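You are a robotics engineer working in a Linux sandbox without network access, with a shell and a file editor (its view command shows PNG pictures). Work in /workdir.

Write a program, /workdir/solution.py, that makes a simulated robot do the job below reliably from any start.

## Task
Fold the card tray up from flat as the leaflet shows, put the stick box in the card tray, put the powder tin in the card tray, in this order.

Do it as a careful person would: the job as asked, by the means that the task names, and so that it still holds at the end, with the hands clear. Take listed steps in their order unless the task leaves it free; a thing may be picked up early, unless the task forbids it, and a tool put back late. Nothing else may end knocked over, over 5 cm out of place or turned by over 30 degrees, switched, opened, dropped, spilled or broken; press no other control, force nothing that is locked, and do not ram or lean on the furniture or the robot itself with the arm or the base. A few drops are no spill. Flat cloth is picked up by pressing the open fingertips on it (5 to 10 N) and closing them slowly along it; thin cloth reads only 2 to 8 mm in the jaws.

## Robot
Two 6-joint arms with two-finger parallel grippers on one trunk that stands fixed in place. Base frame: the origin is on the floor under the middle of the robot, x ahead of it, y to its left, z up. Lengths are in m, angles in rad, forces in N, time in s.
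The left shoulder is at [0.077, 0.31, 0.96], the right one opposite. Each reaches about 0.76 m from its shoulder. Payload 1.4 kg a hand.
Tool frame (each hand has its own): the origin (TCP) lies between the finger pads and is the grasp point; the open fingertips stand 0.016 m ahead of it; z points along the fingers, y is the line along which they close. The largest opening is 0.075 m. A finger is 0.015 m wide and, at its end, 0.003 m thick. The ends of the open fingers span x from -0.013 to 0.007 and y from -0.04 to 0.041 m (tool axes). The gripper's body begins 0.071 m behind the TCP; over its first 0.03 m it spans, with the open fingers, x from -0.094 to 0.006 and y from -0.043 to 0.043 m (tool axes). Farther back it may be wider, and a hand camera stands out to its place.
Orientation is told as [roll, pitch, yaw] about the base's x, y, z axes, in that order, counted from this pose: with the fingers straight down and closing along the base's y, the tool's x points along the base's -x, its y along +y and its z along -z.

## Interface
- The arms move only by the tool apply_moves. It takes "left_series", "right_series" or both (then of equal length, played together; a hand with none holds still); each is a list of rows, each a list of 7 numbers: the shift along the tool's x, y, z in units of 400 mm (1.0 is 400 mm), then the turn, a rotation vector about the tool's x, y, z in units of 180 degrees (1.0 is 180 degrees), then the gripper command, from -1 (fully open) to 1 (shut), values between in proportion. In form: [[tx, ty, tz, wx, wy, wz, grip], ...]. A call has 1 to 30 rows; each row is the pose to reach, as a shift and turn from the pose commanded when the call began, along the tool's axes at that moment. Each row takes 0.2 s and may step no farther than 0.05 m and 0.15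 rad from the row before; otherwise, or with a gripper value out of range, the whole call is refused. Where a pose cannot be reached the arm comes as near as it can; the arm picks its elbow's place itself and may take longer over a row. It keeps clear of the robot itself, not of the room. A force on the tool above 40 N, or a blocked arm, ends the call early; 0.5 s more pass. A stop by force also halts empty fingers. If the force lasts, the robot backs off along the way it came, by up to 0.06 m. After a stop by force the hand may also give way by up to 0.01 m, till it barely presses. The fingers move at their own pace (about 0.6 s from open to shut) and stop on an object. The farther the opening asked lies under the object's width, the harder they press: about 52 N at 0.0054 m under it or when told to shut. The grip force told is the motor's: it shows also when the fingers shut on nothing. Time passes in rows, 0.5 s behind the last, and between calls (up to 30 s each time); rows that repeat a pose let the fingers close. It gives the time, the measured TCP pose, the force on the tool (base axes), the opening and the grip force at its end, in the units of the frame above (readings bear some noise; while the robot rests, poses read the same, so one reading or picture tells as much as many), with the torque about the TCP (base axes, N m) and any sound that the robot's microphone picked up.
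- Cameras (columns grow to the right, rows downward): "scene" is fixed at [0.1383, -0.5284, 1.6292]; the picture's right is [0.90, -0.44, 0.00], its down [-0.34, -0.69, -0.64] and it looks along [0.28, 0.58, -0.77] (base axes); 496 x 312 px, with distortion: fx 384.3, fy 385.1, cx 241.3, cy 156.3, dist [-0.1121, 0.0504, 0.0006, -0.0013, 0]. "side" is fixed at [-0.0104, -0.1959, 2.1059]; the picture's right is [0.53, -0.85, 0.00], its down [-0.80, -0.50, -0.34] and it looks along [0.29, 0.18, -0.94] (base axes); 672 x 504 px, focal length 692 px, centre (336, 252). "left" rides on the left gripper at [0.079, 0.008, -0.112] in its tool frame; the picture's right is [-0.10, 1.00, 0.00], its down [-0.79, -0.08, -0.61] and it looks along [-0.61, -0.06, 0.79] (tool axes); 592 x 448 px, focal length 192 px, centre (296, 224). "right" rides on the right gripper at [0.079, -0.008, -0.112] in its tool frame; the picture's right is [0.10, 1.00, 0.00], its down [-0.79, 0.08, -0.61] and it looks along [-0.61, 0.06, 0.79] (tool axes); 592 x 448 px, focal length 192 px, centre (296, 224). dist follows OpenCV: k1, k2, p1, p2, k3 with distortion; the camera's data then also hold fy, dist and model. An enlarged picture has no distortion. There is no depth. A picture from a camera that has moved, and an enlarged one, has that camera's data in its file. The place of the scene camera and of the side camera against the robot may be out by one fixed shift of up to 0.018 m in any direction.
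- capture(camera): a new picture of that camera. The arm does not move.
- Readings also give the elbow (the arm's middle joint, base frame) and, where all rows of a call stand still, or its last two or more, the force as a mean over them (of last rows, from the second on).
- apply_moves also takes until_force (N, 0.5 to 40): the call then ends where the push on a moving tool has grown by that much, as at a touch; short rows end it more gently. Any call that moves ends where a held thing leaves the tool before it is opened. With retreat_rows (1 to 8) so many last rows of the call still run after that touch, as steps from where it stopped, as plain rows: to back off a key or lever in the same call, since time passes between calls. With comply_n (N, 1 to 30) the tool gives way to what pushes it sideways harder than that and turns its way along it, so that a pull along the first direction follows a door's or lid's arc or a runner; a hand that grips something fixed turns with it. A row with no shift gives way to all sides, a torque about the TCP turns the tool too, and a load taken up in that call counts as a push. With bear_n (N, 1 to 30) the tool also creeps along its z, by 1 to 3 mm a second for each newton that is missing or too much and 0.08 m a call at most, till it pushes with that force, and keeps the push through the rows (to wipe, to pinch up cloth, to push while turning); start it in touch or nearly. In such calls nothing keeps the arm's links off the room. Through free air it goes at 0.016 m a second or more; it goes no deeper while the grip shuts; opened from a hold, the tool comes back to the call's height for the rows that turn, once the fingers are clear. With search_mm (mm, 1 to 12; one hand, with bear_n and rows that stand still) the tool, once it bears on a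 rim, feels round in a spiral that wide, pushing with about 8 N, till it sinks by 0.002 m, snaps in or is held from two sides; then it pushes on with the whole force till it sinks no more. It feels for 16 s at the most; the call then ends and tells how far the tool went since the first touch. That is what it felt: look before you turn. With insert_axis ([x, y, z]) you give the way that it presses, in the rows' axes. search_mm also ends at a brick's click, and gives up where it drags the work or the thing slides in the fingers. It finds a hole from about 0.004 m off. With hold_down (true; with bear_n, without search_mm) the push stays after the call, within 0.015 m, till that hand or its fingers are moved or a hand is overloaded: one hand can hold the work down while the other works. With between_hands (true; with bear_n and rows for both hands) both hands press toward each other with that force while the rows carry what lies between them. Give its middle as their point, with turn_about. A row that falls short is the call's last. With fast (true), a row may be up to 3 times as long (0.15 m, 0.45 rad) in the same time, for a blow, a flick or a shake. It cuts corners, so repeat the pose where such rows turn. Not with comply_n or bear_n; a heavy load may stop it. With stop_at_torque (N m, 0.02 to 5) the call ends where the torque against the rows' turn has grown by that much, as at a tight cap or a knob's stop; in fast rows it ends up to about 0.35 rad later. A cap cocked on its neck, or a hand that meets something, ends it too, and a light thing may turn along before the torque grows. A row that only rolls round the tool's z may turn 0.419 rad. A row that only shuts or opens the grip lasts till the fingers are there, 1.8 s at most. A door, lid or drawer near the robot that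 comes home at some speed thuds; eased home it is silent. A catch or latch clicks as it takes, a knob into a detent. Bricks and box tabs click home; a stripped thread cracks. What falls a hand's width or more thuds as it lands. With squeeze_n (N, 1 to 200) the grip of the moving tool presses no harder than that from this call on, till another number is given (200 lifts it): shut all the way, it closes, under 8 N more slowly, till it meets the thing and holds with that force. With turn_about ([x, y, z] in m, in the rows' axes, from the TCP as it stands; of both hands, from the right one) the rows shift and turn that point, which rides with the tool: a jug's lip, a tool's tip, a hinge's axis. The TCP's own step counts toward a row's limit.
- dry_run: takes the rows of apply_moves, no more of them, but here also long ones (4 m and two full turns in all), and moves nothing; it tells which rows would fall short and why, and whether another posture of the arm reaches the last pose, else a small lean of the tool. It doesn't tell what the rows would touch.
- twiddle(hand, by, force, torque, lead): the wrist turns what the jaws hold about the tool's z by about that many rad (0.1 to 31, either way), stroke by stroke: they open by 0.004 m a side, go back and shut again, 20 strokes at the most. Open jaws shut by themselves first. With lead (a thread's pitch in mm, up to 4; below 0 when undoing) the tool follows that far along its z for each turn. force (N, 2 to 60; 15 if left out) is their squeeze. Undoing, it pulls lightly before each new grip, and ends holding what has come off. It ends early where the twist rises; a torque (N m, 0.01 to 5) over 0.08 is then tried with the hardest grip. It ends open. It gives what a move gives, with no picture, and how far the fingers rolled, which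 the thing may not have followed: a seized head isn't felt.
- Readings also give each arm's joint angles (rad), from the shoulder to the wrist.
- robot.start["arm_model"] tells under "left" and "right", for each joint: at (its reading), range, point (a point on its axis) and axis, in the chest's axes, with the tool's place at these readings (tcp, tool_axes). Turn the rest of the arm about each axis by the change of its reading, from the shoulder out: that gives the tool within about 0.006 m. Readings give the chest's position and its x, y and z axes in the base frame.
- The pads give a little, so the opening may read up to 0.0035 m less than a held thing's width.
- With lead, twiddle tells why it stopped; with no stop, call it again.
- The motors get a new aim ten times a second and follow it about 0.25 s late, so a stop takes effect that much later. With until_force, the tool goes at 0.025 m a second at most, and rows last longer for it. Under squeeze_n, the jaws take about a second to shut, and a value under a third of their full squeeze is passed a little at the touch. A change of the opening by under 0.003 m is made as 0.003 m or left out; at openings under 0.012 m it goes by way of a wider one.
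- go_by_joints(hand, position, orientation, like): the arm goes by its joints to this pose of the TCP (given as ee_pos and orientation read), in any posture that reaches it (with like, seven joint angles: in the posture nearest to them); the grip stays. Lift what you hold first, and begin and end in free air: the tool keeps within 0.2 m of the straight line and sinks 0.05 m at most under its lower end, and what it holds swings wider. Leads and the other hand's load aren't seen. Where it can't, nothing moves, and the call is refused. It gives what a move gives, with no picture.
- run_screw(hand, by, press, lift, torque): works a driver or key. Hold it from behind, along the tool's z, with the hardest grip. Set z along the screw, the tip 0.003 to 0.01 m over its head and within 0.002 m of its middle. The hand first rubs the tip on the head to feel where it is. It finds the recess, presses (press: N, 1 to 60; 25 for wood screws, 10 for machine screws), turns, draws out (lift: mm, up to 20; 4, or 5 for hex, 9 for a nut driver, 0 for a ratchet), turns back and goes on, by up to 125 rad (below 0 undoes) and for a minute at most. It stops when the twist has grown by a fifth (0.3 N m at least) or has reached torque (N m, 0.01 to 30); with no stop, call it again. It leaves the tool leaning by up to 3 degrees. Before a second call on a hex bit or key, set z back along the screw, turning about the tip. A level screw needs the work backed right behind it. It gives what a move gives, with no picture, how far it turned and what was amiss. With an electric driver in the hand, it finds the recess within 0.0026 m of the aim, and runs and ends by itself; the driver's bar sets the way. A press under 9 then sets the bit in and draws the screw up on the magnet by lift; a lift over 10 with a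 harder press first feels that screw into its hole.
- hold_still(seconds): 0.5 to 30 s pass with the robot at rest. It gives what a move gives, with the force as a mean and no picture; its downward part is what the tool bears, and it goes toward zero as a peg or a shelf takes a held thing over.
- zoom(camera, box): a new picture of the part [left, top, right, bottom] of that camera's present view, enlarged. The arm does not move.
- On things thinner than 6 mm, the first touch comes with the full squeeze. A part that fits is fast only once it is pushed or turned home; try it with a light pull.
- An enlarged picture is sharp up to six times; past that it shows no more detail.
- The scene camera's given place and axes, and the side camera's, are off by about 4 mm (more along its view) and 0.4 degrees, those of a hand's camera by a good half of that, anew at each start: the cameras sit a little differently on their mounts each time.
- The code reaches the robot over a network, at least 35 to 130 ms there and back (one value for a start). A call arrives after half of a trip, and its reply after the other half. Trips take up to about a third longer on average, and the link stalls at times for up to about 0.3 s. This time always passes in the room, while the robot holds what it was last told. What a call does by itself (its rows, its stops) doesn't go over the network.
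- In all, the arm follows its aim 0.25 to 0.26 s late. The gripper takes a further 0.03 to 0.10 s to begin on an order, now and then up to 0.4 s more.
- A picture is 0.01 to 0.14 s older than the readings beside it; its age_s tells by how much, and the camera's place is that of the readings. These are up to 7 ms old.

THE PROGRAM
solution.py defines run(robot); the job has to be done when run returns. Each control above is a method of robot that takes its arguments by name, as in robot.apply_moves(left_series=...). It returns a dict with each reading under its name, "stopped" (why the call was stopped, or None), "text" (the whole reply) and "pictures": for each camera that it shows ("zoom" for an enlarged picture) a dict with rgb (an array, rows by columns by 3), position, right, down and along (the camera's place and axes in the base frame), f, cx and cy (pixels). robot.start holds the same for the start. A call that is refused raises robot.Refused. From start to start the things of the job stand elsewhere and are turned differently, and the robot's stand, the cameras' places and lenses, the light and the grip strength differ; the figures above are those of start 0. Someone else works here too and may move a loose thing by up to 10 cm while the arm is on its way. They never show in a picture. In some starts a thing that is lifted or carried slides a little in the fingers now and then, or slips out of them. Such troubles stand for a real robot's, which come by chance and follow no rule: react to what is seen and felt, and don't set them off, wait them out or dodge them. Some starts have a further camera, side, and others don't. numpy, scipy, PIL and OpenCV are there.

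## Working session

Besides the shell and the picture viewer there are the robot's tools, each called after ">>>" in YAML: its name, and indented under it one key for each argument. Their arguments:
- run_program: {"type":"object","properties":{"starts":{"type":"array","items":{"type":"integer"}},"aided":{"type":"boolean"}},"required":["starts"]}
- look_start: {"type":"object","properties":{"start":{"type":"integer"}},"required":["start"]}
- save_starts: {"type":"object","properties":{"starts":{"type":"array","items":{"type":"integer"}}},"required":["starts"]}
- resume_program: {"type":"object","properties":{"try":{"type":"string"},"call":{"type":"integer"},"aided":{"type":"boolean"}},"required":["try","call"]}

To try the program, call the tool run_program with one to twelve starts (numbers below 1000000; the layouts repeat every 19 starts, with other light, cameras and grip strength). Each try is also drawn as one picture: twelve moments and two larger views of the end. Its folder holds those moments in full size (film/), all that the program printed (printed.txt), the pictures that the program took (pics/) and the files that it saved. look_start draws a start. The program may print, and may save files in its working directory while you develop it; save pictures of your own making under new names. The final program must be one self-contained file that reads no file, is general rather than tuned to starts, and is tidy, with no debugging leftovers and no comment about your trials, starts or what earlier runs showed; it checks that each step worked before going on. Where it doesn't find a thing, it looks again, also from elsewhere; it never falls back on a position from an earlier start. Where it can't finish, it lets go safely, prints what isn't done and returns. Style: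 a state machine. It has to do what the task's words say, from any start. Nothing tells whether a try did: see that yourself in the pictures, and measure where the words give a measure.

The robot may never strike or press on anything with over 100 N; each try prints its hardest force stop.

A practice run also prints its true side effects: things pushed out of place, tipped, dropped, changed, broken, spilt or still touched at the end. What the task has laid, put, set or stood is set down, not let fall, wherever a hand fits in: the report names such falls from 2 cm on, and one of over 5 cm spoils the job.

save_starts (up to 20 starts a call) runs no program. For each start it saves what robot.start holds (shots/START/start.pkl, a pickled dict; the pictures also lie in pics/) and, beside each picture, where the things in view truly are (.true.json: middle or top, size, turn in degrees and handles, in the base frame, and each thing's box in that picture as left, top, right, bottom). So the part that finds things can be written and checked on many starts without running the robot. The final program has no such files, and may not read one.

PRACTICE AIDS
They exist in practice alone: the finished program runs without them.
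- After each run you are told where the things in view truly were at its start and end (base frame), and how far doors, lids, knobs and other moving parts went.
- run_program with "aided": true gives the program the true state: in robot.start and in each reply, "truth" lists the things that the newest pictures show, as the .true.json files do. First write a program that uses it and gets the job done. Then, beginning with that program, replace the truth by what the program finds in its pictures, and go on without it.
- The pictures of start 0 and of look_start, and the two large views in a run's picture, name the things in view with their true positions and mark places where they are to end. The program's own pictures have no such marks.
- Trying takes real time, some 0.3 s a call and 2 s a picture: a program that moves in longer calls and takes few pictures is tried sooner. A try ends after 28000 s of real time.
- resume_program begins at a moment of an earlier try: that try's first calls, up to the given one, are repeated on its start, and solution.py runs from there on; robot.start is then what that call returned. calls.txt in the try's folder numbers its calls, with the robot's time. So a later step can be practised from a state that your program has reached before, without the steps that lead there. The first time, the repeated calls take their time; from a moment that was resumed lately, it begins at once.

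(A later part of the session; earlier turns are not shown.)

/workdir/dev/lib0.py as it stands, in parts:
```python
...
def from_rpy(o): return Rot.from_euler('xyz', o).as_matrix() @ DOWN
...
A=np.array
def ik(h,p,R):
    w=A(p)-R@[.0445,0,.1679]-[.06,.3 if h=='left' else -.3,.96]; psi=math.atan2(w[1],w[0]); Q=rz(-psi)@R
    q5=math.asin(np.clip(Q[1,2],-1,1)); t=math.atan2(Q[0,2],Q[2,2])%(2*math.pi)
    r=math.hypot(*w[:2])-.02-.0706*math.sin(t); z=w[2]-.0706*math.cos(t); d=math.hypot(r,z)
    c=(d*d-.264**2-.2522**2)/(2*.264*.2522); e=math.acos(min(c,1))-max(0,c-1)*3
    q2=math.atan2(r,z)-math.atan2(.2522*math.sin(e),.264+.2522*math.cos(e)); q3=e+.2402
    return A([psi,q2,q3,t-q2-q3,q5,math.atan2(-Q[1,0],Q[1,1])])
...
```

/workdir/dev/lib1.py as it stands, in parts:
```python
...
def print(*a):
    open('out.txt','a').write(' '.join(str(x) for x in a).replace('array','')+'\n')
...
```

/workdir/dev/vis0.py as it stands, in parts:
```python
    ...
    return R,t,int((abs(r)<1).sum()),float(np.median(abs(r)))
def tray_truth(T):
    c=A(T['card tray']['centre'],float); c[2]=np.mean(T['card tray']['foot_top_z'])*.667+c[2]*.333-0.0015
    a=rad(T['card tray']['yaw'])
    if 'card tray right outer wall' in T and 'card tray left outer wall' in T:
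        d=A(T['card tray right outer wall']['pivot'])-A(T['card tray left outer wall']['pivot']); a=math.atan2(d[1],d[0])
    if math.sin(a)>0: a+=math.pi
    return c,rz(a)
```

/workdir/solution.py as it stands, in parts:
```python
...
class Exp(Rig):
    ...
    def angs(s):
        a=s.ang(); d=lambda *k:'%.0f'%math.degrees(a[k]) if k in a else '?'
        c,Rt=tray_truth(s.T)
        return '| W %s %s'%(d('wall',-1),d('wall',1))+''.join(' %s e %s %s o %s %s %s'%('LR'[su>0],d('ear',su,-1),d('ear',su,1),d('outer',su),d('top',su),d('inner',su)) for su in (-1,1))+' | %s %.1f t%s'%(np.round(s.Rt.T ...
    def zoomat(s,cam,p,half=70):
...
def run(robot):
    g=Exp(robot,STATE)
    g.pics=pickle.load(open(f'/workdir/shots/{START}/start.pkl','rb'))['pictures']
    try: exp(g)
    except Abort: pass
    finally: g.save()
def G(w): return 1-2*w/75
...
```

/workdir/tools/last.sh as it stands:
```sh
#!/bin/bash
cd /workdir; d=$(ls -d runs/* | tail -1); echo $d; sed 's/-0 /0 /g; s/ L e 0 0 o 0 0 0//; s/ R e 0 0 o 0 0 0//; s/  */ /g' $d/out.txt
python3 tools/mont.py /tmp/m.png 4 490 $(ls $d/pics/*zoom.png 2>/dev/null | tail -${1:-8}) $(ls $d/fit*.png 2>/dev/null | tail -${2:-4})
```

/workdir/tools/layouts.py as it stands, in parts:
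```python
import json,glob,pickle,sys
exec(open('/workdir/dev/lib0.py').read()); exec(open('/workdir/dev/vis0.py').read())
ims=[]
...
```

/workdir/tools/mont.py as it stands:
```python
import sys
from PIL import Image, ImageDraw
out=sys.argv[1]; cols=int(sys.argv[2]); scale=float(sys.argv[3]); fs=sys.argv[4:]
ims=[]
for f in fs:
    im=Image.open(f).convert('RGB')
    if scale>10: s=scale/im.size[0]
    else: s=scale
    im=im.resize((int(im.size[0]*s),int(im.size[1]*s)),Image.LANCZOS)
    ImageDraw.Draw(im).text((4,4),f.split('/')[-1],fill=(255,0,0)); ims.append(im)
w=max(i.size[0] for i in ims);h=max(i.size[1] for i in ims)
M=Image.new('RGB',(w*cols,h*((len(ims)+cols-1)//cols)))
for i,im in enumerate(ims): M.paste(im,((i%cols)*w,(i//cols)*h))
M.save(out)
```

```bash
mkdir -p /workdir/src && cd /workdir && cat > src/a_geom.py <<'E'
"""Folds the card tray up from flat, then puts the stick box and the powder tin in it.

One hand pins the tray's floor while the other catches a flap by its edge and folds it well past
square, because the creases spring back. Strokes are written in the tray's frame, in mm: u to the
right along the long walls, v away from the robot, z up from the table.
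"""
import itertools
import math
from collections import namedtuple

import cv2
import numpy as np
from scipy.spatial.transform import Rotation

LEFT, RIGHT = HANDS = ('left', 'right')
END = {LEFT: -1, RIGHT: 1}
OTHER = {LEFT: RIGHT, RIGHT: LEFT}
U, V, Z = np.eye(3)
DOWN = np.diag([-1.0, 1.0, -1.0])
TIP = np.array([-5.0, 0.0, 16.0])
OPEN = 75.0


class Trouble(Exception):
    """A step went wrong; the hands have to let go and look again."""


def vec(*values):
    return np.array(values, float)


def turn(rotvec):
    return Rotation.from_rotvec(rotvec).as_matrix()


def rotvec(matrix):
    return Rotation.from_matrix(matrix).as_rotvec()


def yawed(degrees):
    return turn(Z * math.radians(degrees))


def heading(direction):
    return math.degrees(math.atan2(direction[1], direction[0]))


def swung(start, toward, degrees):
    """The direction that lies so many degrees from `start` on the way to `toward`."""
    return start * math.cos(math.radians(degrees)) + toward * math.sin(math.radians(degrees))


def stance(web, lean=(0, 0, 0)):
    """Fingers down, their web heading `web` degrees, the wrist tipped along `lean` (degrees)."""
    return turn(np.cross(Z, np.radians(lean))) @ yawed(web) @ DOWN


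# ---------------------------------------------------------------------------------- the arms

UPPER_ARM, FOREARM, FOREARM_BEND, WRIST = 0.264, 0.2522, 0.2402, 0.0706
WRIST_TO_TCP = vec(0.0445, 0, 0.1679)
SHOULDER = {LEFT: vec(0.06, 0.3, 0.96), RIGHT: vec(0.06, -0.3, 0.96)}
JOINT_LOW = vec(-2.5, -1.536, 0.45, -1.536, -1.536, -2.059)
JOINT_HIGH = vec(2.5, 2.059, 3.054, 1.536, 1.536, 2.059)
JOINT_STIFFNESS = vec(80, 80, 80, 10, 10, 10)
JOINT_STICKING = np.radians([0.3, 0.85, 0.5, 0.6, 0.55, 0.55])

# Balls that cover a hand: x, y, z and radius in tool mm, and the finger that carries each.
HAND_BALLS = np.array(
    [(x, side * r * 0.7, z, r, side)
     for x, z, r in ((-5, 10, 6), (-10, -8, 11), (-8, -30, 11), (-28, -30, 11),
                     (-5, -60, 13), (-30, -60, 13), (-55, -62, 13), (-84, -70, 12))
     for side in (1, -1)]
    + [(x, y, -92, 18, 0) for x in (-22, -67) for y in (32, -32)]
    + [(-44.5, 0, -115, 33, 0), (-44.5, 0, -150, 35, 0), (-44.5, 0, -180, 40, 0),
       (88, 0, -122, 28, 0), (40, 0, -135, 12, 0)], float)
RADII = np.r_[HAND_BALLS[:, 3] / 1000, [0.04] * 7]


def joints(hand, pos, rot):
    """Joint angles for TCP poses; a pose out of reach gives angles out of range."""
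    w = pos - rot @ WRIST_TO_TCP - SHOULDER[hand]
    base = np.arctan2(w[..., 1], w[..., 0])
    c, s = np.cos(base)[..., None], np.sin(base)[..., None]
    ahead, across = c * rot[..., 0, :] + s * rot[..., 1, :], c * rot[..., 1, :] - s * rot[..., 0, :]
    pitch = np.arctan2(ahead[..., 2], rot[..., 2, 2]) % (2 * math.pi)
    out = np.hypot(w[..., 0], w[..., 1]) - 0.02 - WRIST * np.sin(pitch)
    up = w[..., 2] - WRIST * np.cos(pitch)
    stretch = (out ** 2 + up ** 2 - UPPER_ARM ** 2 - FOREARM ** 2) / (2 * UPPER_ARM * FOREARM)
    bend = np.arccos(np.clip(stretch, -1, 1)) - 3 * np.maximum(stretch - 1, 0)
    lift = np.arctan2(out, up) - np.arctan2(FOREARM * np.sin(bend), UPPER_ARM + FOREARM * np.cos(bend))
    elbow = bend + FOREARM_BEND
    return np.stack([base, lift, elbow, pitch - lift - elbow, np.arcsin(np.clip(across[..., 2], -1, 1)),
                     np.arctan2(-across[..., 0], across[..., 1])], -1)


def limbs(hand, q):
    """For joint angles: a point on each joint's axis, the axes, and the TCP's pose."""
    q = np.moveaxis(q, -1, 0)[..., None]
    ahead = np.cos(q[0]) * U + np.sin(q[0]) * V
    across = np.cos(q[0]) * V - np.sin(q[0]) * U

    def along(angle):
        return ahead * np.sin(angle) + Z * np.cos(angle)

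    pitch = q[1] + q[2] + q[3]
    base = SHOULDER[hand] + 0 * ahead
    shoulder = base + 0.02 * ahead
    elbow = shoulder + UPPER_ARM * along(q[1])
    cuff = elbow + FOREARM * along(q[1] + q[2] - FOREARM_BEND)
    wrist = cuff + WRIST * along(pitch)
    x, z = along(pitch + math.pi / 2), along(pitch) * np.cos(q[4]) + across * np.sin(q[4])
    y = np.cross(z, x)
    rot = np.stack([x * np.cos(q[5]) - y * np.sin(q[5]), x * np.sin(q[5]) + y * np.cos(q[5]), z], -1)
    return (np.stack([base, shoulder, elbow, cuff, wrist, wrist], -2),
            np.stack([Z + 0 * z, across, across, across, -x, -z], -2), wrist + rot @ WRIST_TO_TCP, rot)


def joint_room(q):
    return np.minimum(q - JOINT_LOW, JOINT_HIGH - q).min(-1)


def arm_balls(hand, q, opening):
    """Centres of the balls that cover the hand and the forearm."""
    points, _, pos, rot = limbs(hand, q)
    local = HAND_BALLS[:, :3] + (np.asarray(opening)[..., None] * HAND_BALLS[:, 4] / 2)[..., None] * V
    elbow, cuff = points[..., 2:3, :], points[..., 3:4, :]
    return np.concatenate([pos[..., None, :] + local @ np.swapaxes(rot, -1, -2) / 1000,
                           elbow + (cuff - elbow) * np.linspace(0, 1, 7)[:, None]], -2)


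def arm_gap(balls, others):
    """Least distance between one arm's balls and any of the other arm's postures."""
    others = others.reshape(-1, 3)
    square = (balls ** 2).sum(-1)[..., None] + (others ** 2).sum(-1) - 2 * balls @ others.T
    return ((np.sqrt(np.abs(square)) - np.resize(RADII, len(others))).min(-1) - RADII).min(-1)


Goal = namedtuple('Goal', 'pos rot opening wrench', defaults=(np.zeros(6),))


class Arms:
    """Moves the hands, aiming past each goal by what the soft, sticky joints will lose."""

    def __init__(self, robot):
        self.robot, self.reading = robot, robot.start
        self.goal, self.sent, self.sticking = {}, {}, {}
        for hand in HANDS:
            self.settle(hand, Goal(*self.pose(hand), OPEN))

    def call(self, control, **arguments):
        try:
            reply = getattr(self.robot, control)(**arguments)
        except self.robot.Refused as refusal:
            raise Trouble(f'{control} was refused: {refusal}') from None
        if 'left_ee_pos' in reply:
            self.reading = reply
        return reply

    def pose(self, hand):
        rot = Rotation.from_euler('xyz', self.reading[hand + '_orientation']).as_matrix()
        return vec(*self.reading[hand + '_ee_pos']), rot @ DOWN

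    def opening(self, hand):
        return 1000 * self.reading[hand + '_grip_width']

    def settle(self, hand, goal):
        self.goal[hand] = self.sent[hand] = goal
        self.sticking[hand] = np.zeros(6)

    def line(self, hand, goals, step):
        """Rows along straight lines through the goals, `step` mm apart at most."""
        rows, a = [], self.goal[hand]
        for b in goals:
            spin = rotvec(a.rot.T @ b.rot)
            count = math.ceil(max(1, 1000 * np.linalg.norm(b.pos - a.pos) / step,
                                  np.linalg.norm(spin) / 0.1 + np.linalg.norm((b.wrench - a.wrench)[:3]) / 3))
            rows += [Goal(a.pos + (b.pos - a.pos) * k, a.rot @ turn(spin * k), b.opening,
                          a.wrench + (b.wrench - a.wrench) * k) for k in np.arange(1, count + 1) / count]
            a = b
        return rows

    def aim(self, hand, goal):
        before, q = (joints(hand, g.pos, g.rot) for g in (self.goal[hand], goal))
        self.goal[hand] = goal
        self.sticking[hand] = np.clip(self.sticking[hand] + (q - before) / 0.004, -1, 1)
        points, axes, pos, _ = limbs(hand, q)
        torque = np.cross(axes, pos - points) @ goal.wrench[:3] + axes @ goal.wrench[3:]
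        q = q + torque / JOINT_STIFFNESS + self.sticking[hand] * JOINT_STICKING
        return Goal(*limbs(hand, np.clip(q, JOINT_LOW, JOINT_HIGH))[2:], goal.opening)

    def play(self, hand, rows, **options):
        for first in range(0, len(rows), 30):
            start = self.sent[hand]
            aims = [self.aim(hand, goal) for goal in rows[first:first + 30]]
            series = [np.r_[start.rot.T @ (g.pos - start.pos) / 0.4, rotvec(start.rot.T @ g.rot) / math.pi,
                            1 - 2 * g.opening / OPEN].tolist() for g in aims]
            reply = self.call('apply_moves', **{hand + '_series': series}, **options)
            self.sent[hand] = aims[-1]
            problem = reply['stopped'] or next((reply[key] for key in reply if 'out of reach' in key), None)
            if problem:
                raise Trouble(f'the {hand} arm stopped short: {problem}')


# ---------------------------------------------------------------------------------- the tray

CARD = 3.0
FLOOR_U, FLOOR_V, EAR_U = 108.3, 66.4, 104.8
WALL, OUTER, TOP, INNER = 58.7, 58.05, 6.7, 57.25
FLAP = OUTER + TOP + INNER
EAR_OUTLINE = ((0, 3.9), (0, 56.9), (38.8, 54.2), (63.4, 41.1), (63.4, 7.6), (59.7, 3.9))
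HINGES = ([('wall', sv) for sv in (-1, 1)] + [('ear', su, sv) for su in (-1, 1) for sv in (-1, 1)]
          + [(name, su) for su in (-1, 1) for name in ('outer', 'top', 'inner')])

Frame = namedtuple('Frame', 'pos rot')
Block = namedtuple('Block', 'pos rot half')
Panel = namedtuple('Panel', 'corners axes')


def panels(folds):
    """The blank's panels, in the tray's frame and in metres, for fold angles in degrees."""
    found = {}

    def add(name, origin, a, b, outline):
        axes = np.stack([a, b, np.cross(a, b)], 1)
        found[name] = Panel((origin + Z * CARD / 2 + np.array(outline) @ axes[:, :2].T) / 1000, axes)

    def strip(length, root, end):
        return (0, root), (length, end), (length, -end), (0, -root)

    add(('floor',), -U * FLOOR_U, U, V, strip(2 * FLOOR_U, FLOOR_V, FLOOR_V))
    for sv in (-1, 1):
        rise, inward = (swung(sv * V, Z, folds['wall', sv] + more) for more in (0, 90))
        add(('wall', sv), sv * V * FLOOR_V, rise, U, strip(WALL, 106.2, 106.2))
        for su in (-1, 1):
            add(('ear', su, sv), vec(su * EAR_U, sv * FLOOR_V, 0),
                swung(su * U, inward, folds['ear', su, sv]), rise, EAR_OUTLINE)
    for su in (-1, 1):
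        origin, angle = su * U * FLOOR_U, 0
        for name, length, root, end in (('outer', OUTER, 68, 68), ('top', TOP, 64.3, 64), ('inner', INNER, 64, 61.3)):
            angle += folds[name, su]
            add((name, su), origin, swung(su * U, Z, angle), V, strip(length, root, end))
            origin = origin + swung(su * U, Z, angle) * length
    return found


def panel_blocks(tray, folds):
    """Blocks, in the base frame, round the panels that stand off the table."""
    blocks = []
    for corners, axes in panels(folds).values():
        if corners[:, 2].max() > 0.01:
            low, high = (corners @ axes).min(0), (corners @ axes).max(0)
            blocks.append(Block(tray.pos + tray.rot @ axes @ (low + high) / 2, tray.rot @ axes, (high - low) / 2))
    return blocks


def block_gap(points, block):
    outside = np.abs((points - block.pos) @ block.rot) - block.half
    return np.linalg.norm(np.maximum(outside, 0), axis=-1) + np.minimum(outside.max(-1), 0)


E
python3 - <<'E'
exec(open('/workdir/dev/lib0.py').read()); exec(open('/workdir/src/a_geom.py').read())
p=vec(.4,.1,.8);R=stance(-70,(-10,15,0))
q=joints('left',p,R); print(q-ik('left',p,R)); print(limbs('left',q)[2]-p,abs(limbs('left',q)[3]-R).max())
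print(arm_balls('left',np.tile(q,(2,3,1)),np.zeros((2,3))).shape)
import pickle
for s in (0,3,11,16):
    st=pickle.load(open(f'/workdir/shots/{s}/start.pkl','rb'))
    print(st['chest position'],st['chest axes'][0],[limbs(h,np.delete(A(st[h+'_joint angles']),2))[2]-st[h+'_ee_pos'] for h in HANDS], joints('left',A(st['left_ee_pos']),from_rpy(st['left_orientation'])), st['left_joint angles'])
print(list(st))
E
```

```text
[0. 0. 0. 0. 0. 0.]
[-0.  0.  0.] 1.1102230246251565e-16
(2, 3, 32, 3)
[0.0001, -0.0, 0.96] [1.0, -0.0003, 0.0] [array([ 0.099 , -0.1494,  0.1956]), array([0.1105, 0.1587, 0.1954])] [ 0.5437  0.1016  1.7529  1.2833  0.0199 -0.5399] [-0.545, 0.099, 0.0, 1.749, 1.29, 1.592, -0.541]
[-0.0001, 0.0001, 0.9599] [1.0, 0.0004, 0.0] [array([-0.0388,  0.2948,  0.1617]), array([0.0696, 0.1728, 0.1891])] [-0.229   0.158   1.59    1.38    0.0124  0.2289] [0.229, 0.157, 0.0, 1.583, 1.388, 1.581, 0.229]
[-0.0, -0.0, 0.9599] [1.0, -0.0001, 0.0] [array([ 0.1136, -0.1882,  0.1978]), array([0.1019, 0.166 , 0.1962])] [ 0.6189  0.0896  1.7825  1.2695  0.0172 -0.619 ] [-0.621, 0.089, 0.0, 1.777, 1.278, 1.588, -0.62]
[-0.0, -0.0001, 0.96] [1.0, 0.0003, 0.0] [array([-0.0458,  0.3362,  0.1591]), array([0.0825, 0.171 , 0.1918])] [-0.2856  0.2399  1.6674  1.2276  0.0092  0.2836] [0.286, 0.237, 0.0, 1.663, 1.234, 1.58, 0.283]
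['stopped', 'text', 'time_s', 'left_ee_pos', 'left_orientation', 'left_force', 'left_moment', 'left_grip_width', 'left_grip_force', 'left_joint angles', 'left_elbow', 'right_ee_pos', 'right_orientation', 'right_force', 'right_moment', 'right_grip_width', 'right_grip_force', 'right_joint angles', 'right_elbow', 'chest position', 'chest axes', 'pictures', 'arm_model']
```

```bash
cd /workdir && cat > src/c_plan.py <<'E'
# ---------------------------------------------------------------------------------- strokes

# `point` (tool mm) goes to `at` (tray mm) at `pace` mm a row, pushes with `force`, then waits.
Way = namedtuple('Way', 'at stance opening point force pace wait', defaults=(TIP, 0 * Z, 20, 0))
Stroke = namedtuple('Stroke', 'cost hand ways')
Plan = namedtuple('Plan', 'score hand ways pin')
NO_ERROR = Frame(0 * Z, np.eye(3))
FINGER_FLEX = 0.8
PIN_FORCE = 18
ROOMY = 20
BLADE = np.array([(x, side * y, z) for side in (1, -1)
                  for x, y, z in ((-13, 3, 16), (2, 3, 16), (-24, 9, -12), (3, 9, -12))])


def goal_of(tray, way, error=NO_ERROR):
    """The pose to ask of a hand whose fingertips lie off their reading by `error`."""
    rot, force = error.rot.T @ tray.rot @ way.stance, tray.rot @ way.force
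    flex = FINGER_FLEX * (force - rot[:, 2] * (force @ rot[:, 2]))
    tips = tray.rot @ (way.at + way.stance @ (TIP - way.point)) + flex
    return Goal(tray.pos - error.pos + (tips - rot @ TIP) / 1000, rot, way.opening,
                np.r_[force, np.cross(rot @ way.point / 1000, force)])


def fingertip(hold, toward, opening):
    """The tip's gripping edge on the finger that lies to that side."""
    return TIP + V * np.sign(hold[:, 1] @ toward) * opening / 2


def catch_ways(edge, out, hold, opening, press):
    """A fingertip on the table presses against a flat flap's edge and lifts it by friction."""
    point = fingertip(hold, out, opening)
    return [Way(edge + out * ahead + Z * up, hold, opening, point, Z * lift - out * push, pace)
            for ahead, up, push, lift, pace in (
                (9, 90, 0, 0, 20), (9, 12, 0, 0, 20), (6, -3, 0, 0, 2), (6, -3, 0, -3, 2),
                (0, 0, press, -2.5, 3), (0, 3, press, 2.5, 5), (-1, 12, press, 2, 5),
                (-4, 24, press - 1, 1, 5), (-11, 36, press - 3, 0, 5))]


def wall_strokes(sv):
    out = sv * V
    for hand, u, side in itertools.product(HANDS, (80, 55, 30, 0), (0, 10, -10)):
        hold = stance(90 + 90 * END[hand], 5 * out + END[hand] * side * U)
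        root = vec(END[hand] * u, sv * FLOOR_V, 0)
        ways = catch_ways(root + out * WALL, out, hold, OPEN, 9)
        ways += [Way(root + out * ahead + Z * up, hold, OPEN, ways[0].point, -out * push, pace, wait)
                 for ahead, up, push, pace, wait in ((4, 36, 4, 8, 0), (-18, 36, 4, 8, 15),
                                                     (14, 45, 0, 15, 0), (40, 90, 0, 20, 0))]
        yield Stroke(abs(side) / 3 + u / 30, hand, ways)


def ear_strokes(su, sv, folds):
    hand = LEFT if su < 0 else RIGHT
    root = vec(su * EAR_U, sv * (FLOOR_V + 32 / math.tan(math.radians(folds['wall', sv]))), 32)
    for web, side, back in itertools.product((90, 60, 30, 0), (0, 12, 25), (0, 12, 25)):
        hold = stance(90 + su * web, (su * side, -back, 0))
        ways = []
        for angle, clear, up, wait in ((0, 28, 58, 0), (0, 28, 0, 0), (0, 0, 0, 0), (30, 0, 0, 0), (60, 0, 0, 0),
                                       (90, 0, 0, 0), (120, 0, 0, 10), (85, 3, 0, 0), (55, 10, 58, 0)):
            push = swung(su * U, -sv * V, angle + 90)
            lead = ((BLADE - TIP) @ hold.T @ push).max()
            ways.append(Way(root + 42 * swung(su * U, -sv * V, angle) - push * (lead + clear) + Z * up,
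                            hold, 0, pace=12, wait=wait))
        yield Stroke((90 - web) / 15 + abs(side - 12) / 10 + back / 10, hand, ways)


def end_stances(su, side):
    for back in (0, 10, 20, 30):
        yield back / 4, turn(U * math.radians(back)) @ stance(90, su * side * U)


def raise_strokes(su):
    out = su * U
    for cost, hold in end_stances(su, 5):
        ways = catch_ways(out * (FLOOR_U + FLAP), out, hold, OPEN, 8)
        ways += [Way(out * FLOOR_U + swung(out, Z, angle) * radius, hold, 45, fingertip(hold, out, 45),
                     -out * push, 10, wait)
                 for angle, radius, push, wait in ((30, 110, 3, 0), (45, 102, 2, 0), (60, 95, 1, 0), (75, 80, 1, 0),
                                                   (96, 52, 3, 10), (70, 90, 0, 0), (60, 165, 0, 0))]
        yield Stroke(cost, LEFT if su < 0 else RIGHT, ways)


def roll_strokes(su):
    out = su * U
    for cost, hold in end_stances(su, 0):
        ways = [Way(out * (FLOOR_U + ahead) + Z * up, hold, OPEN, fingertip(hold, -out, OPEN), pace=pace)
                for ahead, up, pace in ((105, 135, 20), (105, 70, 20), (65, 78, 15), (30, 95, 10), (-5, 102, 10),
                                        (-30, 95, 6), (-45, 78, 6), (-50, 60, 6))]
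        for angle in (15, 30, 42, 53, 63, 72, 81):
            reach = swung(-out, -Z, angle) * 38 - out * 8
            gap = 3 - reach @ out + max(0, 45 - angle) / 2
            ways.append(Way(out * (FLOOR_U - 2) + Z * 60 + reach, hold, gap, fingertip(hold, -out, gap),
                            -Z * 3 * math.cos(math.radians(angle)), 5))
        ways.append(Way(out * (FLOOR_U - 5) + Z * 22, hold, 0, force=-out * 2, pace=5, wait=1))
        yield Stroke(cost, LEFT if su < 0 else RIGHT, ways)


PINS = [(abs(v) / 15 + tip / 10 + abs(u) / 40, Way(vec(u, v, 2), stance(web, tip * swung(U, V, toward)), 0))
        for u in (-80, -50, -20, 20, 50, 80) for v in (-25, 0, 25) for web in range(-45, 226, 45)
        for tip, toward in [(0, 0)] + list(itertools.product((14, 28), range(-225, 46, 45)))]


class World:
    """What is known of the tray and of what stands round it."""

    def __init__(self):
        self.tray = None
        self.folds = dict.fromkeys(HINGES, 0.0)
        self.things = {}

    def postures(self, hand, ways, tray):
        goals = [goal_of(tray, way) for way in ways]
        q = joints(hand, np.array([g.pos for g in goals]), np.array([g.rot for g in goals]))
        return q, arm_balls(hand, q, [g.opening for g in goals])

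    def room(self, q, balls, tray, fingers_touch):
        """How freely an arm stands, in mm; a degree to a joint's limit counts as two."""
        gaps = [(balls[..., 0] - RADII - 0.15)[..., 4:-7], (balls[..., 2] - RADII - tray.pos[2])[..., 8:]]
        gaps += [block_gap(balls, block) - RADII for block in self.things.values()]
        gaps += [(block_gap(balls, block) - RADII + 0.01)[..., 16 * fingers_touch:]
                 for block in panel_blocks(tray, self.folds)]
        return np.minimum(1000 * np.concatenate(gaps, -1).min(-1), 2 * np.degrees(joint_room(q)))

    def plan(self, strokes, tray):
        """The stroke, and the place for the other hand to pin the floor, that leave most room."""
        ranked = []
        for cost, hand, ways in strokes:
            q, balls = self.postures(hand, ways, tray)
            ranked.append((min(self.room(q, balls, tray, True).min(), ROOMY), cost, hand, ways, balls))
        ranked.sort(key=lambda entry: entry[1] - entry[0])
        best, pins = None, {}
        for room, cost, hand, ways, balls in ranked[:8]:
            if best and room - cost <= best.score:
                break
            if hand not in pins:
                q, pinning = self.postures(OTHER[hand], [way for _, way in PINS], tray)
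                free = self.room(q, pinning, tray, False)
                kept = np.flatnonzero(free >= min(free.max(), 8))
                pins[hand] = kept, free[kept], pinning[kept]
            kept, free, pinning = pins[hand]
            for posture in balls:
                free = np.minimum(free, 1000 * arm_gap(pinning, posture) + 5)
            scores = np.minimum(free, room) - cost - [PINS[k][0] for k in kept]
            if not best or scores.max() > best.score:
                best = Plan(scores.max(), hand, ways, PINS[kept[scores.argmax()]][1])
        return best


E
cat > src/e_job.py <<'E'
# ---------------------------------------------------------------------------------- the job

class Job:
    def __init__(self, robot):
        self.arms, self.world = Arms(robot), World()
        self.error = dict.fromkeys(HANDS, NO_ERROR)
        self.pinning = None

    def goal(self, hand, way):
        return goal_of(self.world.tray, way, self.error[hand])

    def move(self, hand, ways, **options):
        arms, rows = self.arms, []
        for way in ways:
            rows += arms.line(rows[-1] if rows else arms.goal[hand], self.goal(hand, way), way.pace)
            if way.wait or way is ways[-1]:
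                arms.play(hand, rows, **options)
                rows = []
            if way.wait:
                arms.call('hold_still', seconds=way.wait)

    def parking(self, hand):
        return Goal(vec(0.26, -0.36 * END[hand], 0.94), DOWN, OPEN)

    def travel(self, hand, goal):
        """Through free air, by the joints: straight there if that is clear, else higher or by the parking place."""
        arms, world = self.arms, self.world
        start, other = arms.goal[hand], arms.goal[OTHER[hand]]
        standing = arm_balls(OTHER[hand], joints(OTHER[hand], other.pos, other.rot), other.opening)
        raised = [g._replace(pos=g.pos + 0.04 * Z) for g in (start, goal)]
        park = self.parking(hand)
        routes = []
        for via in ([], raised, [park], [raised[0], park, raised[1]]):
            knots = [joints(hand, g.pos, g.rot) for g in (start, *via, goal)]
            q = np.vstack([np.linspace(a, b, math.ceil(np.linalg.norm(b - a) / 0.07) + 2)[1:]
                           for a, b in zip(knots, knots[1:])])
            balls = arm_balls(hand, q, goal.opening)
            room = np.minimum(world.room(q, balls, world.tray, False), 1000 * arm_gap(balls, standing) + 5)
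            routes.append((room.min(), q))
            if room.min() >= min(room[0], room[-1], ROOMY) - 2:
                break
        q = max(routes, key=lambda route: route[0])[1]
        arms.play(hand, [Goal(pos, rot, goal.opening) for pos, rot in zip(*limbs(hand, q)[2:])])

    def unpin(self):
        if self.pinning:
            (hand, way), self.pinning = self.pinning, None
            self.move(hand, [way._replace(at=way.at + 6 * Z), way._replace(at=way.at - 100 * way.stance[:, 2])])
            self.travel(hand, self.parking(hand))

    def pin(self, hand, way):
        if self.pinning and self.pinning[0] == hand and self.pinning[1] is way:
            return
        self.unpin()
        self.travel(OTHER[hand], self.parking(OTHER[hand]))
        self.travel(hand, self.goal(hand, way._replace(at=way.at - 100 * way.stance[:, 2])))
        self.look(hand)
        self.move(hand, [way._replace(at=way.at + 12 * Z), way._replace(pace=2), way._replace(force=-PIN_FORCE * Z)])
        self.pinning = hand, way

    def work(self, strokes):
        plan = self.world.plan(strokes, self.world.tray)
        self.pin(OTHER[plan.hand], plan.pin)
        self.travel(plan.hand, self.goal(plan.hand, plan.ways[0]))
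        self.look(plan.hand)
        self.move(plan.hand, plan.ways[1:2])
        self.look(plan.hand)
        self.move(plan.hand, plan.ways[2:])
        return plan


E
python3 - <<'E'
import re
s=open('/workdir/src/a_geom.py').read()
a=s.index('    def line(self, hand, goals, step):'); b=s.index('    def aim(')
s=s[:a]+'''    @staticmethod
    def line(a, b, pace):
        """Rows from one goal straight to the next, `pace` mm apart at most."""
        spin = rotvec(a.rot.T @ b.rot)
        count = math.ceil(max(1, 1000 * np.linalg.norm(b.pos - a.pos) / pace,
                              np.linalg.norm(spin) / 0.1 + np.linalg.norm((b.wrench - a.wrench)[:3]) / 3))
        return [Goal(a.pos + (b.pos - a.pos) * k, a.rot @ turn(spin * k), b.opening,
                     a.wrench + (b.wrench - a.wrench) * k) for k in np.arange(1, count + 1) / count]

'''+s[b:]
open('/workdir/src/a_geom.py','w').write(s)
E
cat > src/y_truth.py <<'E'
# ---- dev only: truth-based sight, logging, resume
import pickle, os, json, glob, copy
np.set_printoptions(precision=3, suppress=True, linewidth=160)
OLD={}
exec(open('/workdir/dev/lib0.py').read()+open('/workdir/dev/vis0.py').read(),OLD)
def say(*a): open('out.txt','a').write(' '.join(str(x) for x in a).replace('array','').replace('np.float64','')+'\n')
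def plain(x):
    if isinstance(x,tuple) and hasattr(x,'_fields'): return ('NT',type(x).__name__,[plain(v) for v in x])
    if isinstance(x,dict): return {k:plain(v) for k,v in x.items()}
    if isinstance(x,(list,tuple)): return type(x)(plain(v) for v in x)
    return x
def rich(x):
    if isinstance(x,tuple) and len(x)==3 and isinstance(x[0],str) and x[0]=='NT': return globals()[x[1]](*[rich(v) for v in x[2]])
    if isinstance(x,dict): return {k:rich(v) for k,v in x.items()}
    if isinstance(x,(list,tuple)): return type(x)(rich(v) for v in x)
    return x
def true_folds(T):
    a={}; fl=-1 if T['card tray']['yaw']>0 else 1
    for n,t in T.items():
        if 'now' not in t or not n.startswith('card tray'): continue
        w=n.split()[2:]; su=fl*(1 if 'right' in w else -1); sv=fl*(1 if 'back' in w else -1)
        a[('ear',su,sv) if 'ear' in w else ('outer',su) if 'outer' in w else ('inner',su) if 'inner' in w else ('top',su) if 'top' in w else ('wall',sv)]=t['now']
    return a
def fold_text(a):
    d=lambda *k:'%d'%round(a[k]) if k in a else '?'
    return ('W %s %s'%(d('wall',-1),d('wall',1))+''.join(' %s e %s %s o %s %s %s'%('LR'[su>0],d('ear',su,-1),d('ear',su,1),d('outer',su),d('top',su),d('inner',su)) for su in (-1,1))).replace(' o 0 0 0','').replace(' L e 0 0 R',' R').replace(' R e 0 0','')
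class Spy:
    def __init__(s,robot): s.r=robot; s.start=robot.start; s.Refused=robot.Refused; s.n=0; s.log=[]; s.T=OLD['truth'](robot.start); s.job=None
    def __getattr__(s,name):
        def f(**k):
            if s.log: s.log[-1]['state']=s.log[-1].get('state') or s.job.state()
            r=getattr(s.r,name)(**k); s.n+=1; s.T.update(OLD['truth'](r)); s.log.append(dict(n=s.n,name=name,r=r,T=dict(s.T),before=s.job.state()))
            for key in r:
                if 'sound' in key or 'heard' in key or 'micro' in key: say('SOUND',s.n,key,r[key])
            return r
        return f
_play=Arms.play
def play(self,hand,rows,**o):
    for i in range(0,len(rows),30):
        _play(self,hand,rows[i:i+30],**o); self.robot.log[-1]['state']=self.robot.job.state()
Arms.play=play
class DevJob(Job):
    slow=False
    def state(s): return plain(dict(job={k:v for k,v in vars(s).items() if k not in('arms','world','spy')},arms={k:v for k,v in vars(s.arms).items() if k not in('robot','reading')},world=dict(vars(s.world))))
    def load(s,run,n):
        e=[e for e in pickle.load(open(f'/workdir/runs/{run}/log.pkl','rb')) if e['n']==n][0]; st=rich(e['state'])
        vars(s).update(st['job']); vars(s.arms).update(st['arms']); vars(s.world).update(st['world']); s.spy.n=n; s.spy.T=e['T']
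        if s.pinning: s.pinning=(s.pinning[0],next((w for _,w in PINS if np.allclose(w.at,s.pinning[1].at) and np.allclose(w.stance,s.pinning[1].stance)),s.pinning[1]))
    def truth(s):
        T=s.spy.T; s.world.tray=Frame(*OLD['tray_truth'](T))
        if not s.fake: s.world.folds.update(true_folds(T))
        for n in ('stick box','powder tin','leaflet'):
            if n in T: s.world.things[n]=Block(vec(*T[n]['centre']),yawed(T[n]['yaw']),vec(*T[n]['size'])/2)
    def look(s,h):
        r=s.arms.call('capture',camera=h); s.truth()
        if s.fake: return
        pic=r['pictures'][h]; p,Rh=s.arms.pose(h); pc,Rc=OLD['campose'](pic); c,Rt=s.world.tray
        tip=p+Rh@TIP/1000; dp,E=s.error[h]; Rc1=E@Rc; pc1=tip+dp+E@(pc-tip)
        R,t,n,res=OLD['fit'](pic,Rc1.T@Rt,Rc1.T@(c-pc1),{k:math.radians(v) for k,v in s.world.folds.items()},ranges=(20,12,6,3,3),draw=f'fit{s.spy.n:03d}.png')
        Rc2=Rt@R.T; E=Rc2@Rc.T; s.error[h]=Frame(c-Rc2@t+E@(tip-pc)-tip,E)
        say(s.spy.n,'look',h[0],n,'%.2f'%res,(s.error[h].pos*1000).round().astype(int),np.degrees(rotvec(E)).round(1))
    def st(s,h,way):
        p,R=s.arms.pose(h); dp,E=s.error[h]; c,Rt=s.world.tray; c2,R2=OLD['tray_truth'](s.spy.T); I=lambda v:np.round(v).astype(int)
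        d=I(Rt.T@(c2-c)*1000); yaw=math.degrees(rotvec(Rt.T@R2)[2]); tilt=s.spy.T['card tray']['tilt']
        say(s.spy.n,h[0],I(way.at),I(Rt.T@((p+dp-c)*1000+R@TIP+E@R@(way.point-TIP))-way.at),'F',I(Rt.T@s.arms.reading[h+'_force']),'w%.0f'%s.arms.opening(h),fold_text(true_folds(s.spy.T)),*(['MOVED',d,'%.1f'%yaw,tilt] if abs(d).max()>1 or abs(yaw)>1 or tilt>1 else []))
    def move(s,h,ways,**o):
        if s.slow and len(ways)>3:
            k=0
            for i in range(len(ways)):
                if i>=s.slow-1 or i==len(ways)-1: Job.move(s,h,ways[k:i+1],**o); s.st(h,ways[i]); k=i+1; s.each(h,i)
        else: Job.move(s,h,ways,**o)
    def each(s,h,i): pass
    def work(s,strokes,slow=0):
        strokes=list(strokes); s.truth(); p=s.world.plan(strokes,s.world.tray); s.slow=slow
        st=lambda w:(w.at.round().astype(int),round(heading(-w.stance[:,0])),np.degrees(-w.stance[:2,2]).round().astype(int))
        say('PLAN %.0f'%p.score,p.hand,*st(p.ways[1]),'pin',*st(p.pin))
        s.world.plan=lambda *a:vars(s.world).pop('plan') and p
        Job.work(s,strokes); s.slow=0
        if not slow: s.st(p.hand,p.ways[-1])
        return p
    def zoomat(s,cam,p,half=70):
        pic=pickle.load(open(f'/workdir/shots/{START}/start.pkl','rb'))['pictures'][cam]; pc,Rc=OLD['campose'](pic); c,Rt=s.world.tray
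        x=OLD['proj'](pic,Rc.T@(c+Rt@vec(*p)/1000-pc)); H,W=pic['rgb'].shape[:2]; x=np.clip(x,[half,half*.75],[W-half,H-half*.75])
        s.arms.call('zoom',camera=cam,box=[int(b) for b in (x[0]-half,x[1]-half*.75,x[0]+half,x[1]+half*.75)])
def run(robot):
    spy=Spy(robot); g=spy.job=DevJob(spy); g.spy=spy
    if STATE: g.load(*STATE)
    g.fake=type(robot).__name__=='Fake'; g.truth()
    if g.fake: robot.job=g
    try: exp(g)
    except Trouble as t: say('TROUBLE',spy.n,t)
    finally:
        if spy.log: spy.log[-1]['state']=g.state()
        if not g.fake: pickle.dump(spy.log,open('log.pkl','wb'))
E
cat > tools/fake2.py <<'E'
import os,sys,json,glob,time
os.makedirs('/tmp/fake',exist_ok=True); os.chdir('/tmp/fake'); open('out.txt','w')
exec(open('/workdir/solution.py').read())
class Fake:
    class Refused(Exception): pass
    def __init__(s):
        s.start=pickle.load(open(f'/workdir/shots/{START}/start.pkl','rb'))
        s.start['truth']=[t for f in glob.glob(f'/workdir/shots/{START}/pics/*.true.json') for t in json.load(open(f))['things']]; s.rows=0
    def apply_moves(s,**k):
        r=dict(s.start,stopped=None,truth=[]); G=s.job.arms.goal
        for h in HANDS:
            r[h+'_ee_pos']=G[h].pos; r[h+'_orientation']=OLD['to_rpy'](G[h].rot); r[h+'_grip_width']=G[h].opening/1000
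            if h+'_series' in k:
                a=np.vstack([np.zeros(7),k[h+'_series']]); s.rows+=len(a)-1; Q=Rotation.from_rotvec(a[:,3:6]*math.pi)
                if np.linalg.norm(np.diff(a[:,:3],axis=0),axis=1).max()*.4>.05 or (Q[:-1].inv()*Q[1:]).magnitude().max()>.15: print('STEP TOO LONG',s.job.spy.n+1)
        return r
    def __getattr__(s,n): return lambda **k: dict(stopped=None)
f=Fake(); t=time.time(); run(f); print('calls',f.job.spy.n,'rows',f.rows,'%.1f s'%(time.time()-t)); os.system('grep -E "PLAN|TROUBLE" out.txt')
E
cat > tools/mk.sh <<'E'
#!/bin/bash
cd /workdir; cat src/[a-y]_*.py dev/$1.py > solution.py; python3 tools/fake2.py
E
cat > dev/e8.py <<'E'
STATE=None; START=16
def exp(g):
    f=g.world.folds
    for sv in (1,-1):
        g.work(wall_strokes(sv),7)
        if g.fake: f['wall',sv]=65
        g.truth()
        if f['wall',sv]<40: return
    for su in (1,-1):
        for sv in (-1,1):
            g.work(ear_strokes(su,sv,f),4)
            if g.fake: f['ear',su,sv]=60
    g.zoomat('side',(0,0,20),110); g.zoomat('scene',(0,0,20),80)
    if g.fake:
        for su in (1,-1):
            g.work(raise_strokes(su)); f['outer',su]=55; f['top',su]=f['inner',su]=10
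            g.work(roll_strokes(su)); f['outer',su]=f['top',su]=f['inner',su]=90
E
tools/mk.sh e8
```

```text
PLAN -8 left [-80 134  12] 0 [0 5] pin [50  0  2] 45 [0 0]
PLAN 15 left [ -80 -134   12] 0 [ 0 -5] pin [80  0  2] 90 [0 0]
PLAN 20 right [ 147 -118   32] 180 [12  0] pin [-20   0   2] 90 [0 0]
PLAN -8 right [147 130  32] -177 [ 12 -24] pin [-20   0   2] 90 [0 0]
PLAN 4 left [-147 -118   32] 0 [0 0] pin [20  0  2] 90 [0 0]
PLAN 18 left [-147  124   32] -1 [-12 -12] pin [50  0  2] 45 [0 0]
PLAN 8 right [239   0  12] 90 [  5 -29] pin [-20   0   2] 90 [0 0]
PLAN 19 right [213   0  70] 90 [0 0] pin [-50   0   2] 90 [0 0]
PLAN 14 left [-239    0   12] 90 [ -5 -10] pin [20  0  2] 45 [0 0]
PLAN 19 left [-213    0   70] 90 [0 0] pin [50  0  2] 90 [0 0]
calls 148 rows 1397 4.6 s
```

>>> run_program:
  starts: [16]
  aided: true

```text
start 16: the program ran to its end; ended at 25 s after 8 calls; force stops 0; side effects: card tray is still touched; picture: runs/025_start16/film.png
truly, at the start (base frame, m): card tray middle [0.376, 0.059, 0.743], turned -70.0 degrees; stick box middle [0.294, 0.352, 0.753], turned 146.0 degrees; card tray inside top [0.379, 0.06, 0.745], turned -70.0 degrees; powder tin middle [0.504, -0.207, 0.764], turned -92.0 degrees; card tray left outer wall middle [0.329, 0.189, 0.743], turned to 0.0 degrees (shut 90.0, open 0.0); card tray left wall top middle [0.319, 0.219, 0.743], turned to 0.0 degrees (shut 90.0, open 0.0); card tray left inner wall middle [0.308, 0.249, 0.743], turned to 0.0 degrees (shut 90.0, open 0.0); card tray left back ear middle [0.419, 0.217, 0.743], turned to 0.0 degrees (shut 90.0, open 0.0); card tray left front ear middle [0.242, 0.154, 0.743], turned to 0.0 degrees (shut 90.0, open 0.0); card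 tray back wall middle [0.466, 0.091, 0.743], turned to 0.0 degrees (shut 90.0, open 0.0); card tray front wall middle [0.285, 0.027, 0.743], turned to 0.0 degrees (shut 90.0, open 0.0); leaflet middle [0.62, 0.127, 0.874], turned -80.0 degrees; card tray right outer wall middle [0.422, -0.071, 0.743], turned to 0.0 degrees (shut 90.0, open 0.0); card tray right back ear middle [0.51, -0.036, 0.743], turned to 0.0 degrees (shut 90.0, open 0.0); card tray right front ear middle [0.332, -0.1, 0.743], turned to 0.0 degrees (shut 90.0, open 0.0); card tray right wall top middle [0.433, -0.101, 0.743], turned to 0.0 degrees (shut 90.0, open 0.0)
truly, at the end (base frame, m): card tray middle [0.376, 0.059, 0.743], turned -70.0 degrees; stick box middle [0.294, 0.352, 0.753], turned 146.0 degrees; card tray inside top [0.379, 0.06, 0.745], turned -70.0 degrees; powder tin middle [0.504, -0.207, 0.764], turned -92.0 degrees; card tray left back ear middle [0.419, 0.217, 0.743], turned to -0.0 degrees (shut 90.0, open 0.0); card tray right outer wall middle [0.422, -0.071, 0.743], turned to 0.0 degrees (shut 90.0, open 0.0); card tray back wall middle [0.466, 0.091, 0.743], turned to 0.0 degrees (shut 90.0, open 0.0); card tray front wall middle [0.285, 0.027, 0.743], turned to 0.0 degrees (shut 90.0, open 0.0); card tray right wall top middle [0.433, -0.101, 0.743], turned to -0.0 degrees (shut 90.0, open 0.0); card tray left outer wall middle [0.329, 0.189, 0.743], turned to 0.0 degrees (shut 90.0, open 0.0); card tray right front ear middle [0.332, -0.1, 0.743], turned to 0.0 degrees (shut 90.0, open 0.0); card tray right back ear middle [0.51, -0.036, 0.743], turned to 0.0 degrees (shut 90.0, open 0.0); card tray left wall top middle [0.319, 0.219, 0.743], turned to -0.0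 degrees (shut 90.0, open 0.0); card tray right inner wall middle [0.443, -0.131, 0.743], turned to -0.0 degrees (shut 90.0, open 0.0); card tray left inner wall middle [0.308, 0.249, 0.743], turned to -0.0 degrees (shut 90.0, open 0.0); leaflet middle [0.62, 0.127, 0.874], turned -80.0 degrees
truly, parts that move: card tray left outer wall turns from 90 (shut) to 0 (open) degrees: 0 at the start, 0 to 0 on the way, 0 at the end; card tray left wall top turns from 90 (shut) to 0 (open) degrees: 0 at the start, 0 to 0 on the way, -0 at the end; card tray left inner wall turns from 90 (shut) to 0 (open) degrees: 0 at the start, 0 to 0 on the way, -0 at the end; card tray left back ear turns from 90 (shut) to 0 (open) degrees: 0 at the start, 0 to 0 on the way, -0 at the end; card tray left front ear turns from 90 (shut) to 0 (open) degrees: 0 at the start, 0 to 0 on the way, -0 at the end; card tray back wall turns from 90 (shut) to 0 (open) degrees: 0 at the start, 0 to 0 on the way, 0 at the end; card tray front wall turns from 90 (shut) to 0 (open) degrees: 0 at the start, 0 to 0 on the way, 0 at the end; card tray right outer wall turns from 90 (shut) to 0 (open) degrees: 0 at the start, 0 to 0 on the way, 0 at the end
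```

```bash
cd /workdir && tools/last.sh 2 6
```

```text
runs/025_start16
PLAN -8 left [-80 134 12] 0 [0 5] pin [50 0 2] 45 [0 0]
3 look r 157 0.08 [-1 -4 3] [ 1.3 0.8 -0.6]
7 look l 165 0.11 [-1 -1 2] [-0.6 -1.4 0.2]
TROUBLE 8 the left arm stopped short: row 4 (row 4: the arm would meet the other arm; short by 0.017 m and 0.0 rad)
```

```bash
cd /workdir && cat > dev/e9.py <<'E'
STATE=None; START=4
def exp(g):
    if g.fake: return
    rng=np.random.default_rng(0); out=[]
    def row(h,p,R,w):
        s=g.arms.sent[h]; return np.r_[s.rot.T@(p-s.pos)/.4,rotvec(s.rot.T@R)/math.pi,1-2*w/75].tolist()
    while len(out)<400:
        P={}
        for h in HANDS:
            R=stance(END[h]*rng.uniform(-50,140),(rng.uniform(-30,8),-END[h]*rng.uniform(-10,30),0)); P[h]=[vec(rng.uniform(.28,.48),rng.uniform(-.02,.02),rng.uniform(.76,.86)),R,rng.choice([0,75])]
        m=HANDS[len(out)%2]; o=OTHER[m]; d=V*END[m]; p0=P[m][0]-d*.3
        q=joints(m,p0+d*np.linspace(0,.3,16)[:,None],np.tile(P[m][1],(16,1,1))); qo=joints(o,*P[o][:2])
        if joint_room(q).min()<.05 or joint_room(qo)<.05 or arm_gap(arm_balls(m,q,P[m][2]),arm_balls(o,qo,P[o][2])).min()>-.02: continue
        try: r=g.spy.r.dry_run(**{m+'_series':[row(m,p0,*P[m][1:]),row(m,*P[m])],o+'_series':[row(o,*P[o])]*2})
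        except Exception as e: say(e); break
        out.append((m,P,{k:v for k,v in r.items() if k not in('truth','pictures')}))
    pickle.dump(out,open('dry.pkl','wb'))
    for o in out[:3]: say(o[2])
E
tools/mk.sh e9
```

```text
calls 0 rows 0 0.0 s
```

>>> run_program:
  starts: [4]
  aided: true

```text
start 4: the program ran to its end; ended at 59 s after 400 calls; force stops 0; side effects: none; picture: runs/026_start4/film.png
truly, at the start (base frame, m): card tray middle [0.451, 0.072, 0.751], turned -66.0 degrees; stick box middle [0.415, 0.39, 0.761], turned 8.0 degrees; card tray inside top [0.454, 0.074, 0.753], turned -66.0 degrees; powder tin middle [0.582, -0.193, 0.772], turned 118.0 degrees; card tray left front ear middle [0.309, 0.157, 0.751], turned to 0.0 degrees (shut 90.0, open 0.0); card tray left outer wall middle [0.394, 0.198, 0.751], turned to 0.0 degrees (shut 90.0, open 0.0); card tray left wall top middle [0.381, 0.227, 0.751], turned to 0.0 degrees (shut 90.0, open 0.0); card tray left inner wall middle [0.368, 0.256, 0.751], turned to 0.0 degrees (shut 90.0, open 0.0); card tray front wall middle [0.363, 0.033, 0.751], turned to 0.0 degrees (shut 90.0, open 0.0); card tray left back ear middle [0.482, 0.234, 0.751], turned to 0.0 degrees (shut 90.0, open 0.0); card tray back wall middle [0.538, 0.111, 0.751], turned to 0.0 degrees (shut 90.0, open 0.0); card tray right front ear middle [0.42, -0.089, 0.751], turned to 0.0 degrees (shut 90.0, open 0.0); card tray right outer wall middle [0.507, -0.053, 0.751], turned to 0.0 degrees (shut 90.0, open 0.0); card tray right wall top middle [0.52, -0.083, 0.751], turned to 0.0 degrees (shut 90.0, open 0.0); card tray right back ear middle [0.592, -0.012, 0.751], turned to 0.0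 degrees (shut 90.0, open 0.0); card tray right inner wall middle [0.533, -0.112, 0.751], turned to 0.0 degrees (shut 90.0, open 0.0)
truly, at the end (base frame, m): card tray middle [0.451, 0.072, 0.751], turned -66.0 degrees; stick box middle [0.415, 0.39, 0.761], turned 8.0 degrees; card tray inside top [0.454, 0.074, 0.753], turned -66.0 degrees; powder tin middle [0.582, -0.193, 0.772], turned 118.0 degrees; card tray left front ear middle [0.309, 0.157, 0.751], turned to 0.0 degrees (shut 90.0, open 0.0); card tray left outer wall middle [0.394, 0.198, 0.751], turned to 0.0 degrees (shut 90.0, open 0.0); card tray left wall top middle [0.381, 0.227, 0.751], turned to 0.0 degrees (shut 90.0, open 0.0); card tray left inner wall middle [0.368, 0.256, 0.751], turned to 0.0 degrees (shut 90.0, open 0.0); card tray front wall middle [0.363, 0.033, 0.751], turned to 0.0 degrees (shut 90.0, open 0.0); card tray left back ear middle [0.482, 0.234, 0.751], turned to 0.0 degrees (shut 90.0, open 0.0); card tray back wall middle [0.538, 0.111, 0.751], turned to 0.0 degrees (shut 90.0, open 0.0); card tray right front ear middle [0.42, -0.089, 0.751], turned to 0.0 degrees (shut 90.0, open 0.0); card tray right outer wall middle [0.507, -0.053, 0.751], turned to 0.0 degrees (shut 90.0, open 0.0); card tray right wall top middle [0.52, -0.083, 0.751], turned to 0.0 degrees (shut 90.0, open 0.0); card tray right back ear middle [0.592, -0.012, 0.751], turned to 0.0 degrees (shut 90.0, open 0.0); card tray right inner wall middle [0.533, -0.112, 0.751], turned to 0.0 degrees (shut 90.0, open 0.0)
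truly, parts that move: card tray left front ear turns from 90 (shut) to 0 (open) degrees: 0 at the start, 0 to 0 on the way, 0 at the end; card tray left outer wall turns from 90 (shut) to 0 (open) degrees: 0 at the start, 0 to 0 on the way, 0 at the end; card tray left wall top turns from 90 (shut) to 0 (open) degrees: 0 at the start, 0 to 0 on the way, 0 at the end; card tray left inner wall turns from 90 (shut) to 0 (open) degrees: 0 at the start, 0 to 0 on the way, 0 at the end; card tray front wall turns from 90 (shut) to 0 (open) degrees: 0 at the start, 0 to 0 on the way, 0 at the end; card tray left back ear turns from 90 (shut) to 0 (open) degrees: 0 at the start, 0 to 0 on the way, 0 at the end; card tray back wall turns from 90 (shut) to 0 (open) degrees: 0 at the start, 0 to 0 on the way, 0 at the end; card tray right front ear turns from 90 (shut) to 0 (open) degrees: 0 at the start, 0 to 0 on the way, 0 at the end
```

```bash
cd /workdir && cat runs/026*/out.txt | cut -c1-900
```

```text
{'stopped': None, 'text': 'left hand would fall short: row 2 (row 2: the arm would meet the other arm; short by 0.023 m and 0.0 rad; another posture of the arm reaches the last pose)', 'left hand would fall short': 'row 2 (row 2: the arm would meet the other arm; short by 0.023 m and 0.0 rad; another posture of the arm reaches the last pose)'}
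{'stopped': None, 'text': 'right hand would fall short: row 2 (row 2: the arm would meet the other arm; short by 0.139 m and 0.0 rad; no clear posture reaches the last pose from here; it does with the tool turned by [0.017, 0.262, 0.017] rad about the base axes)', 'right hand would fall short': 'row 2 (row 2: the arm would meet the other arm; short by 0.139 m and 0.0 rad; no clear posture reaches the last pose from here; it does with the tool turned by [0.017, 0.262, 0.017] rad about the base axes)'}
{'stopped': None, 'text': 'left hand would fall short: row 2 (row 2: the arm would meet the other arm; short by 0.155 m and 0.0 rad; another posture of the arm reaches the last pose)', 'left hand would fall short': 'row 2 (row 2: the arm would meet the other arm; short by 0.155 m and 0.0 rad; another posture of the arm reaches the last pose)'}
```

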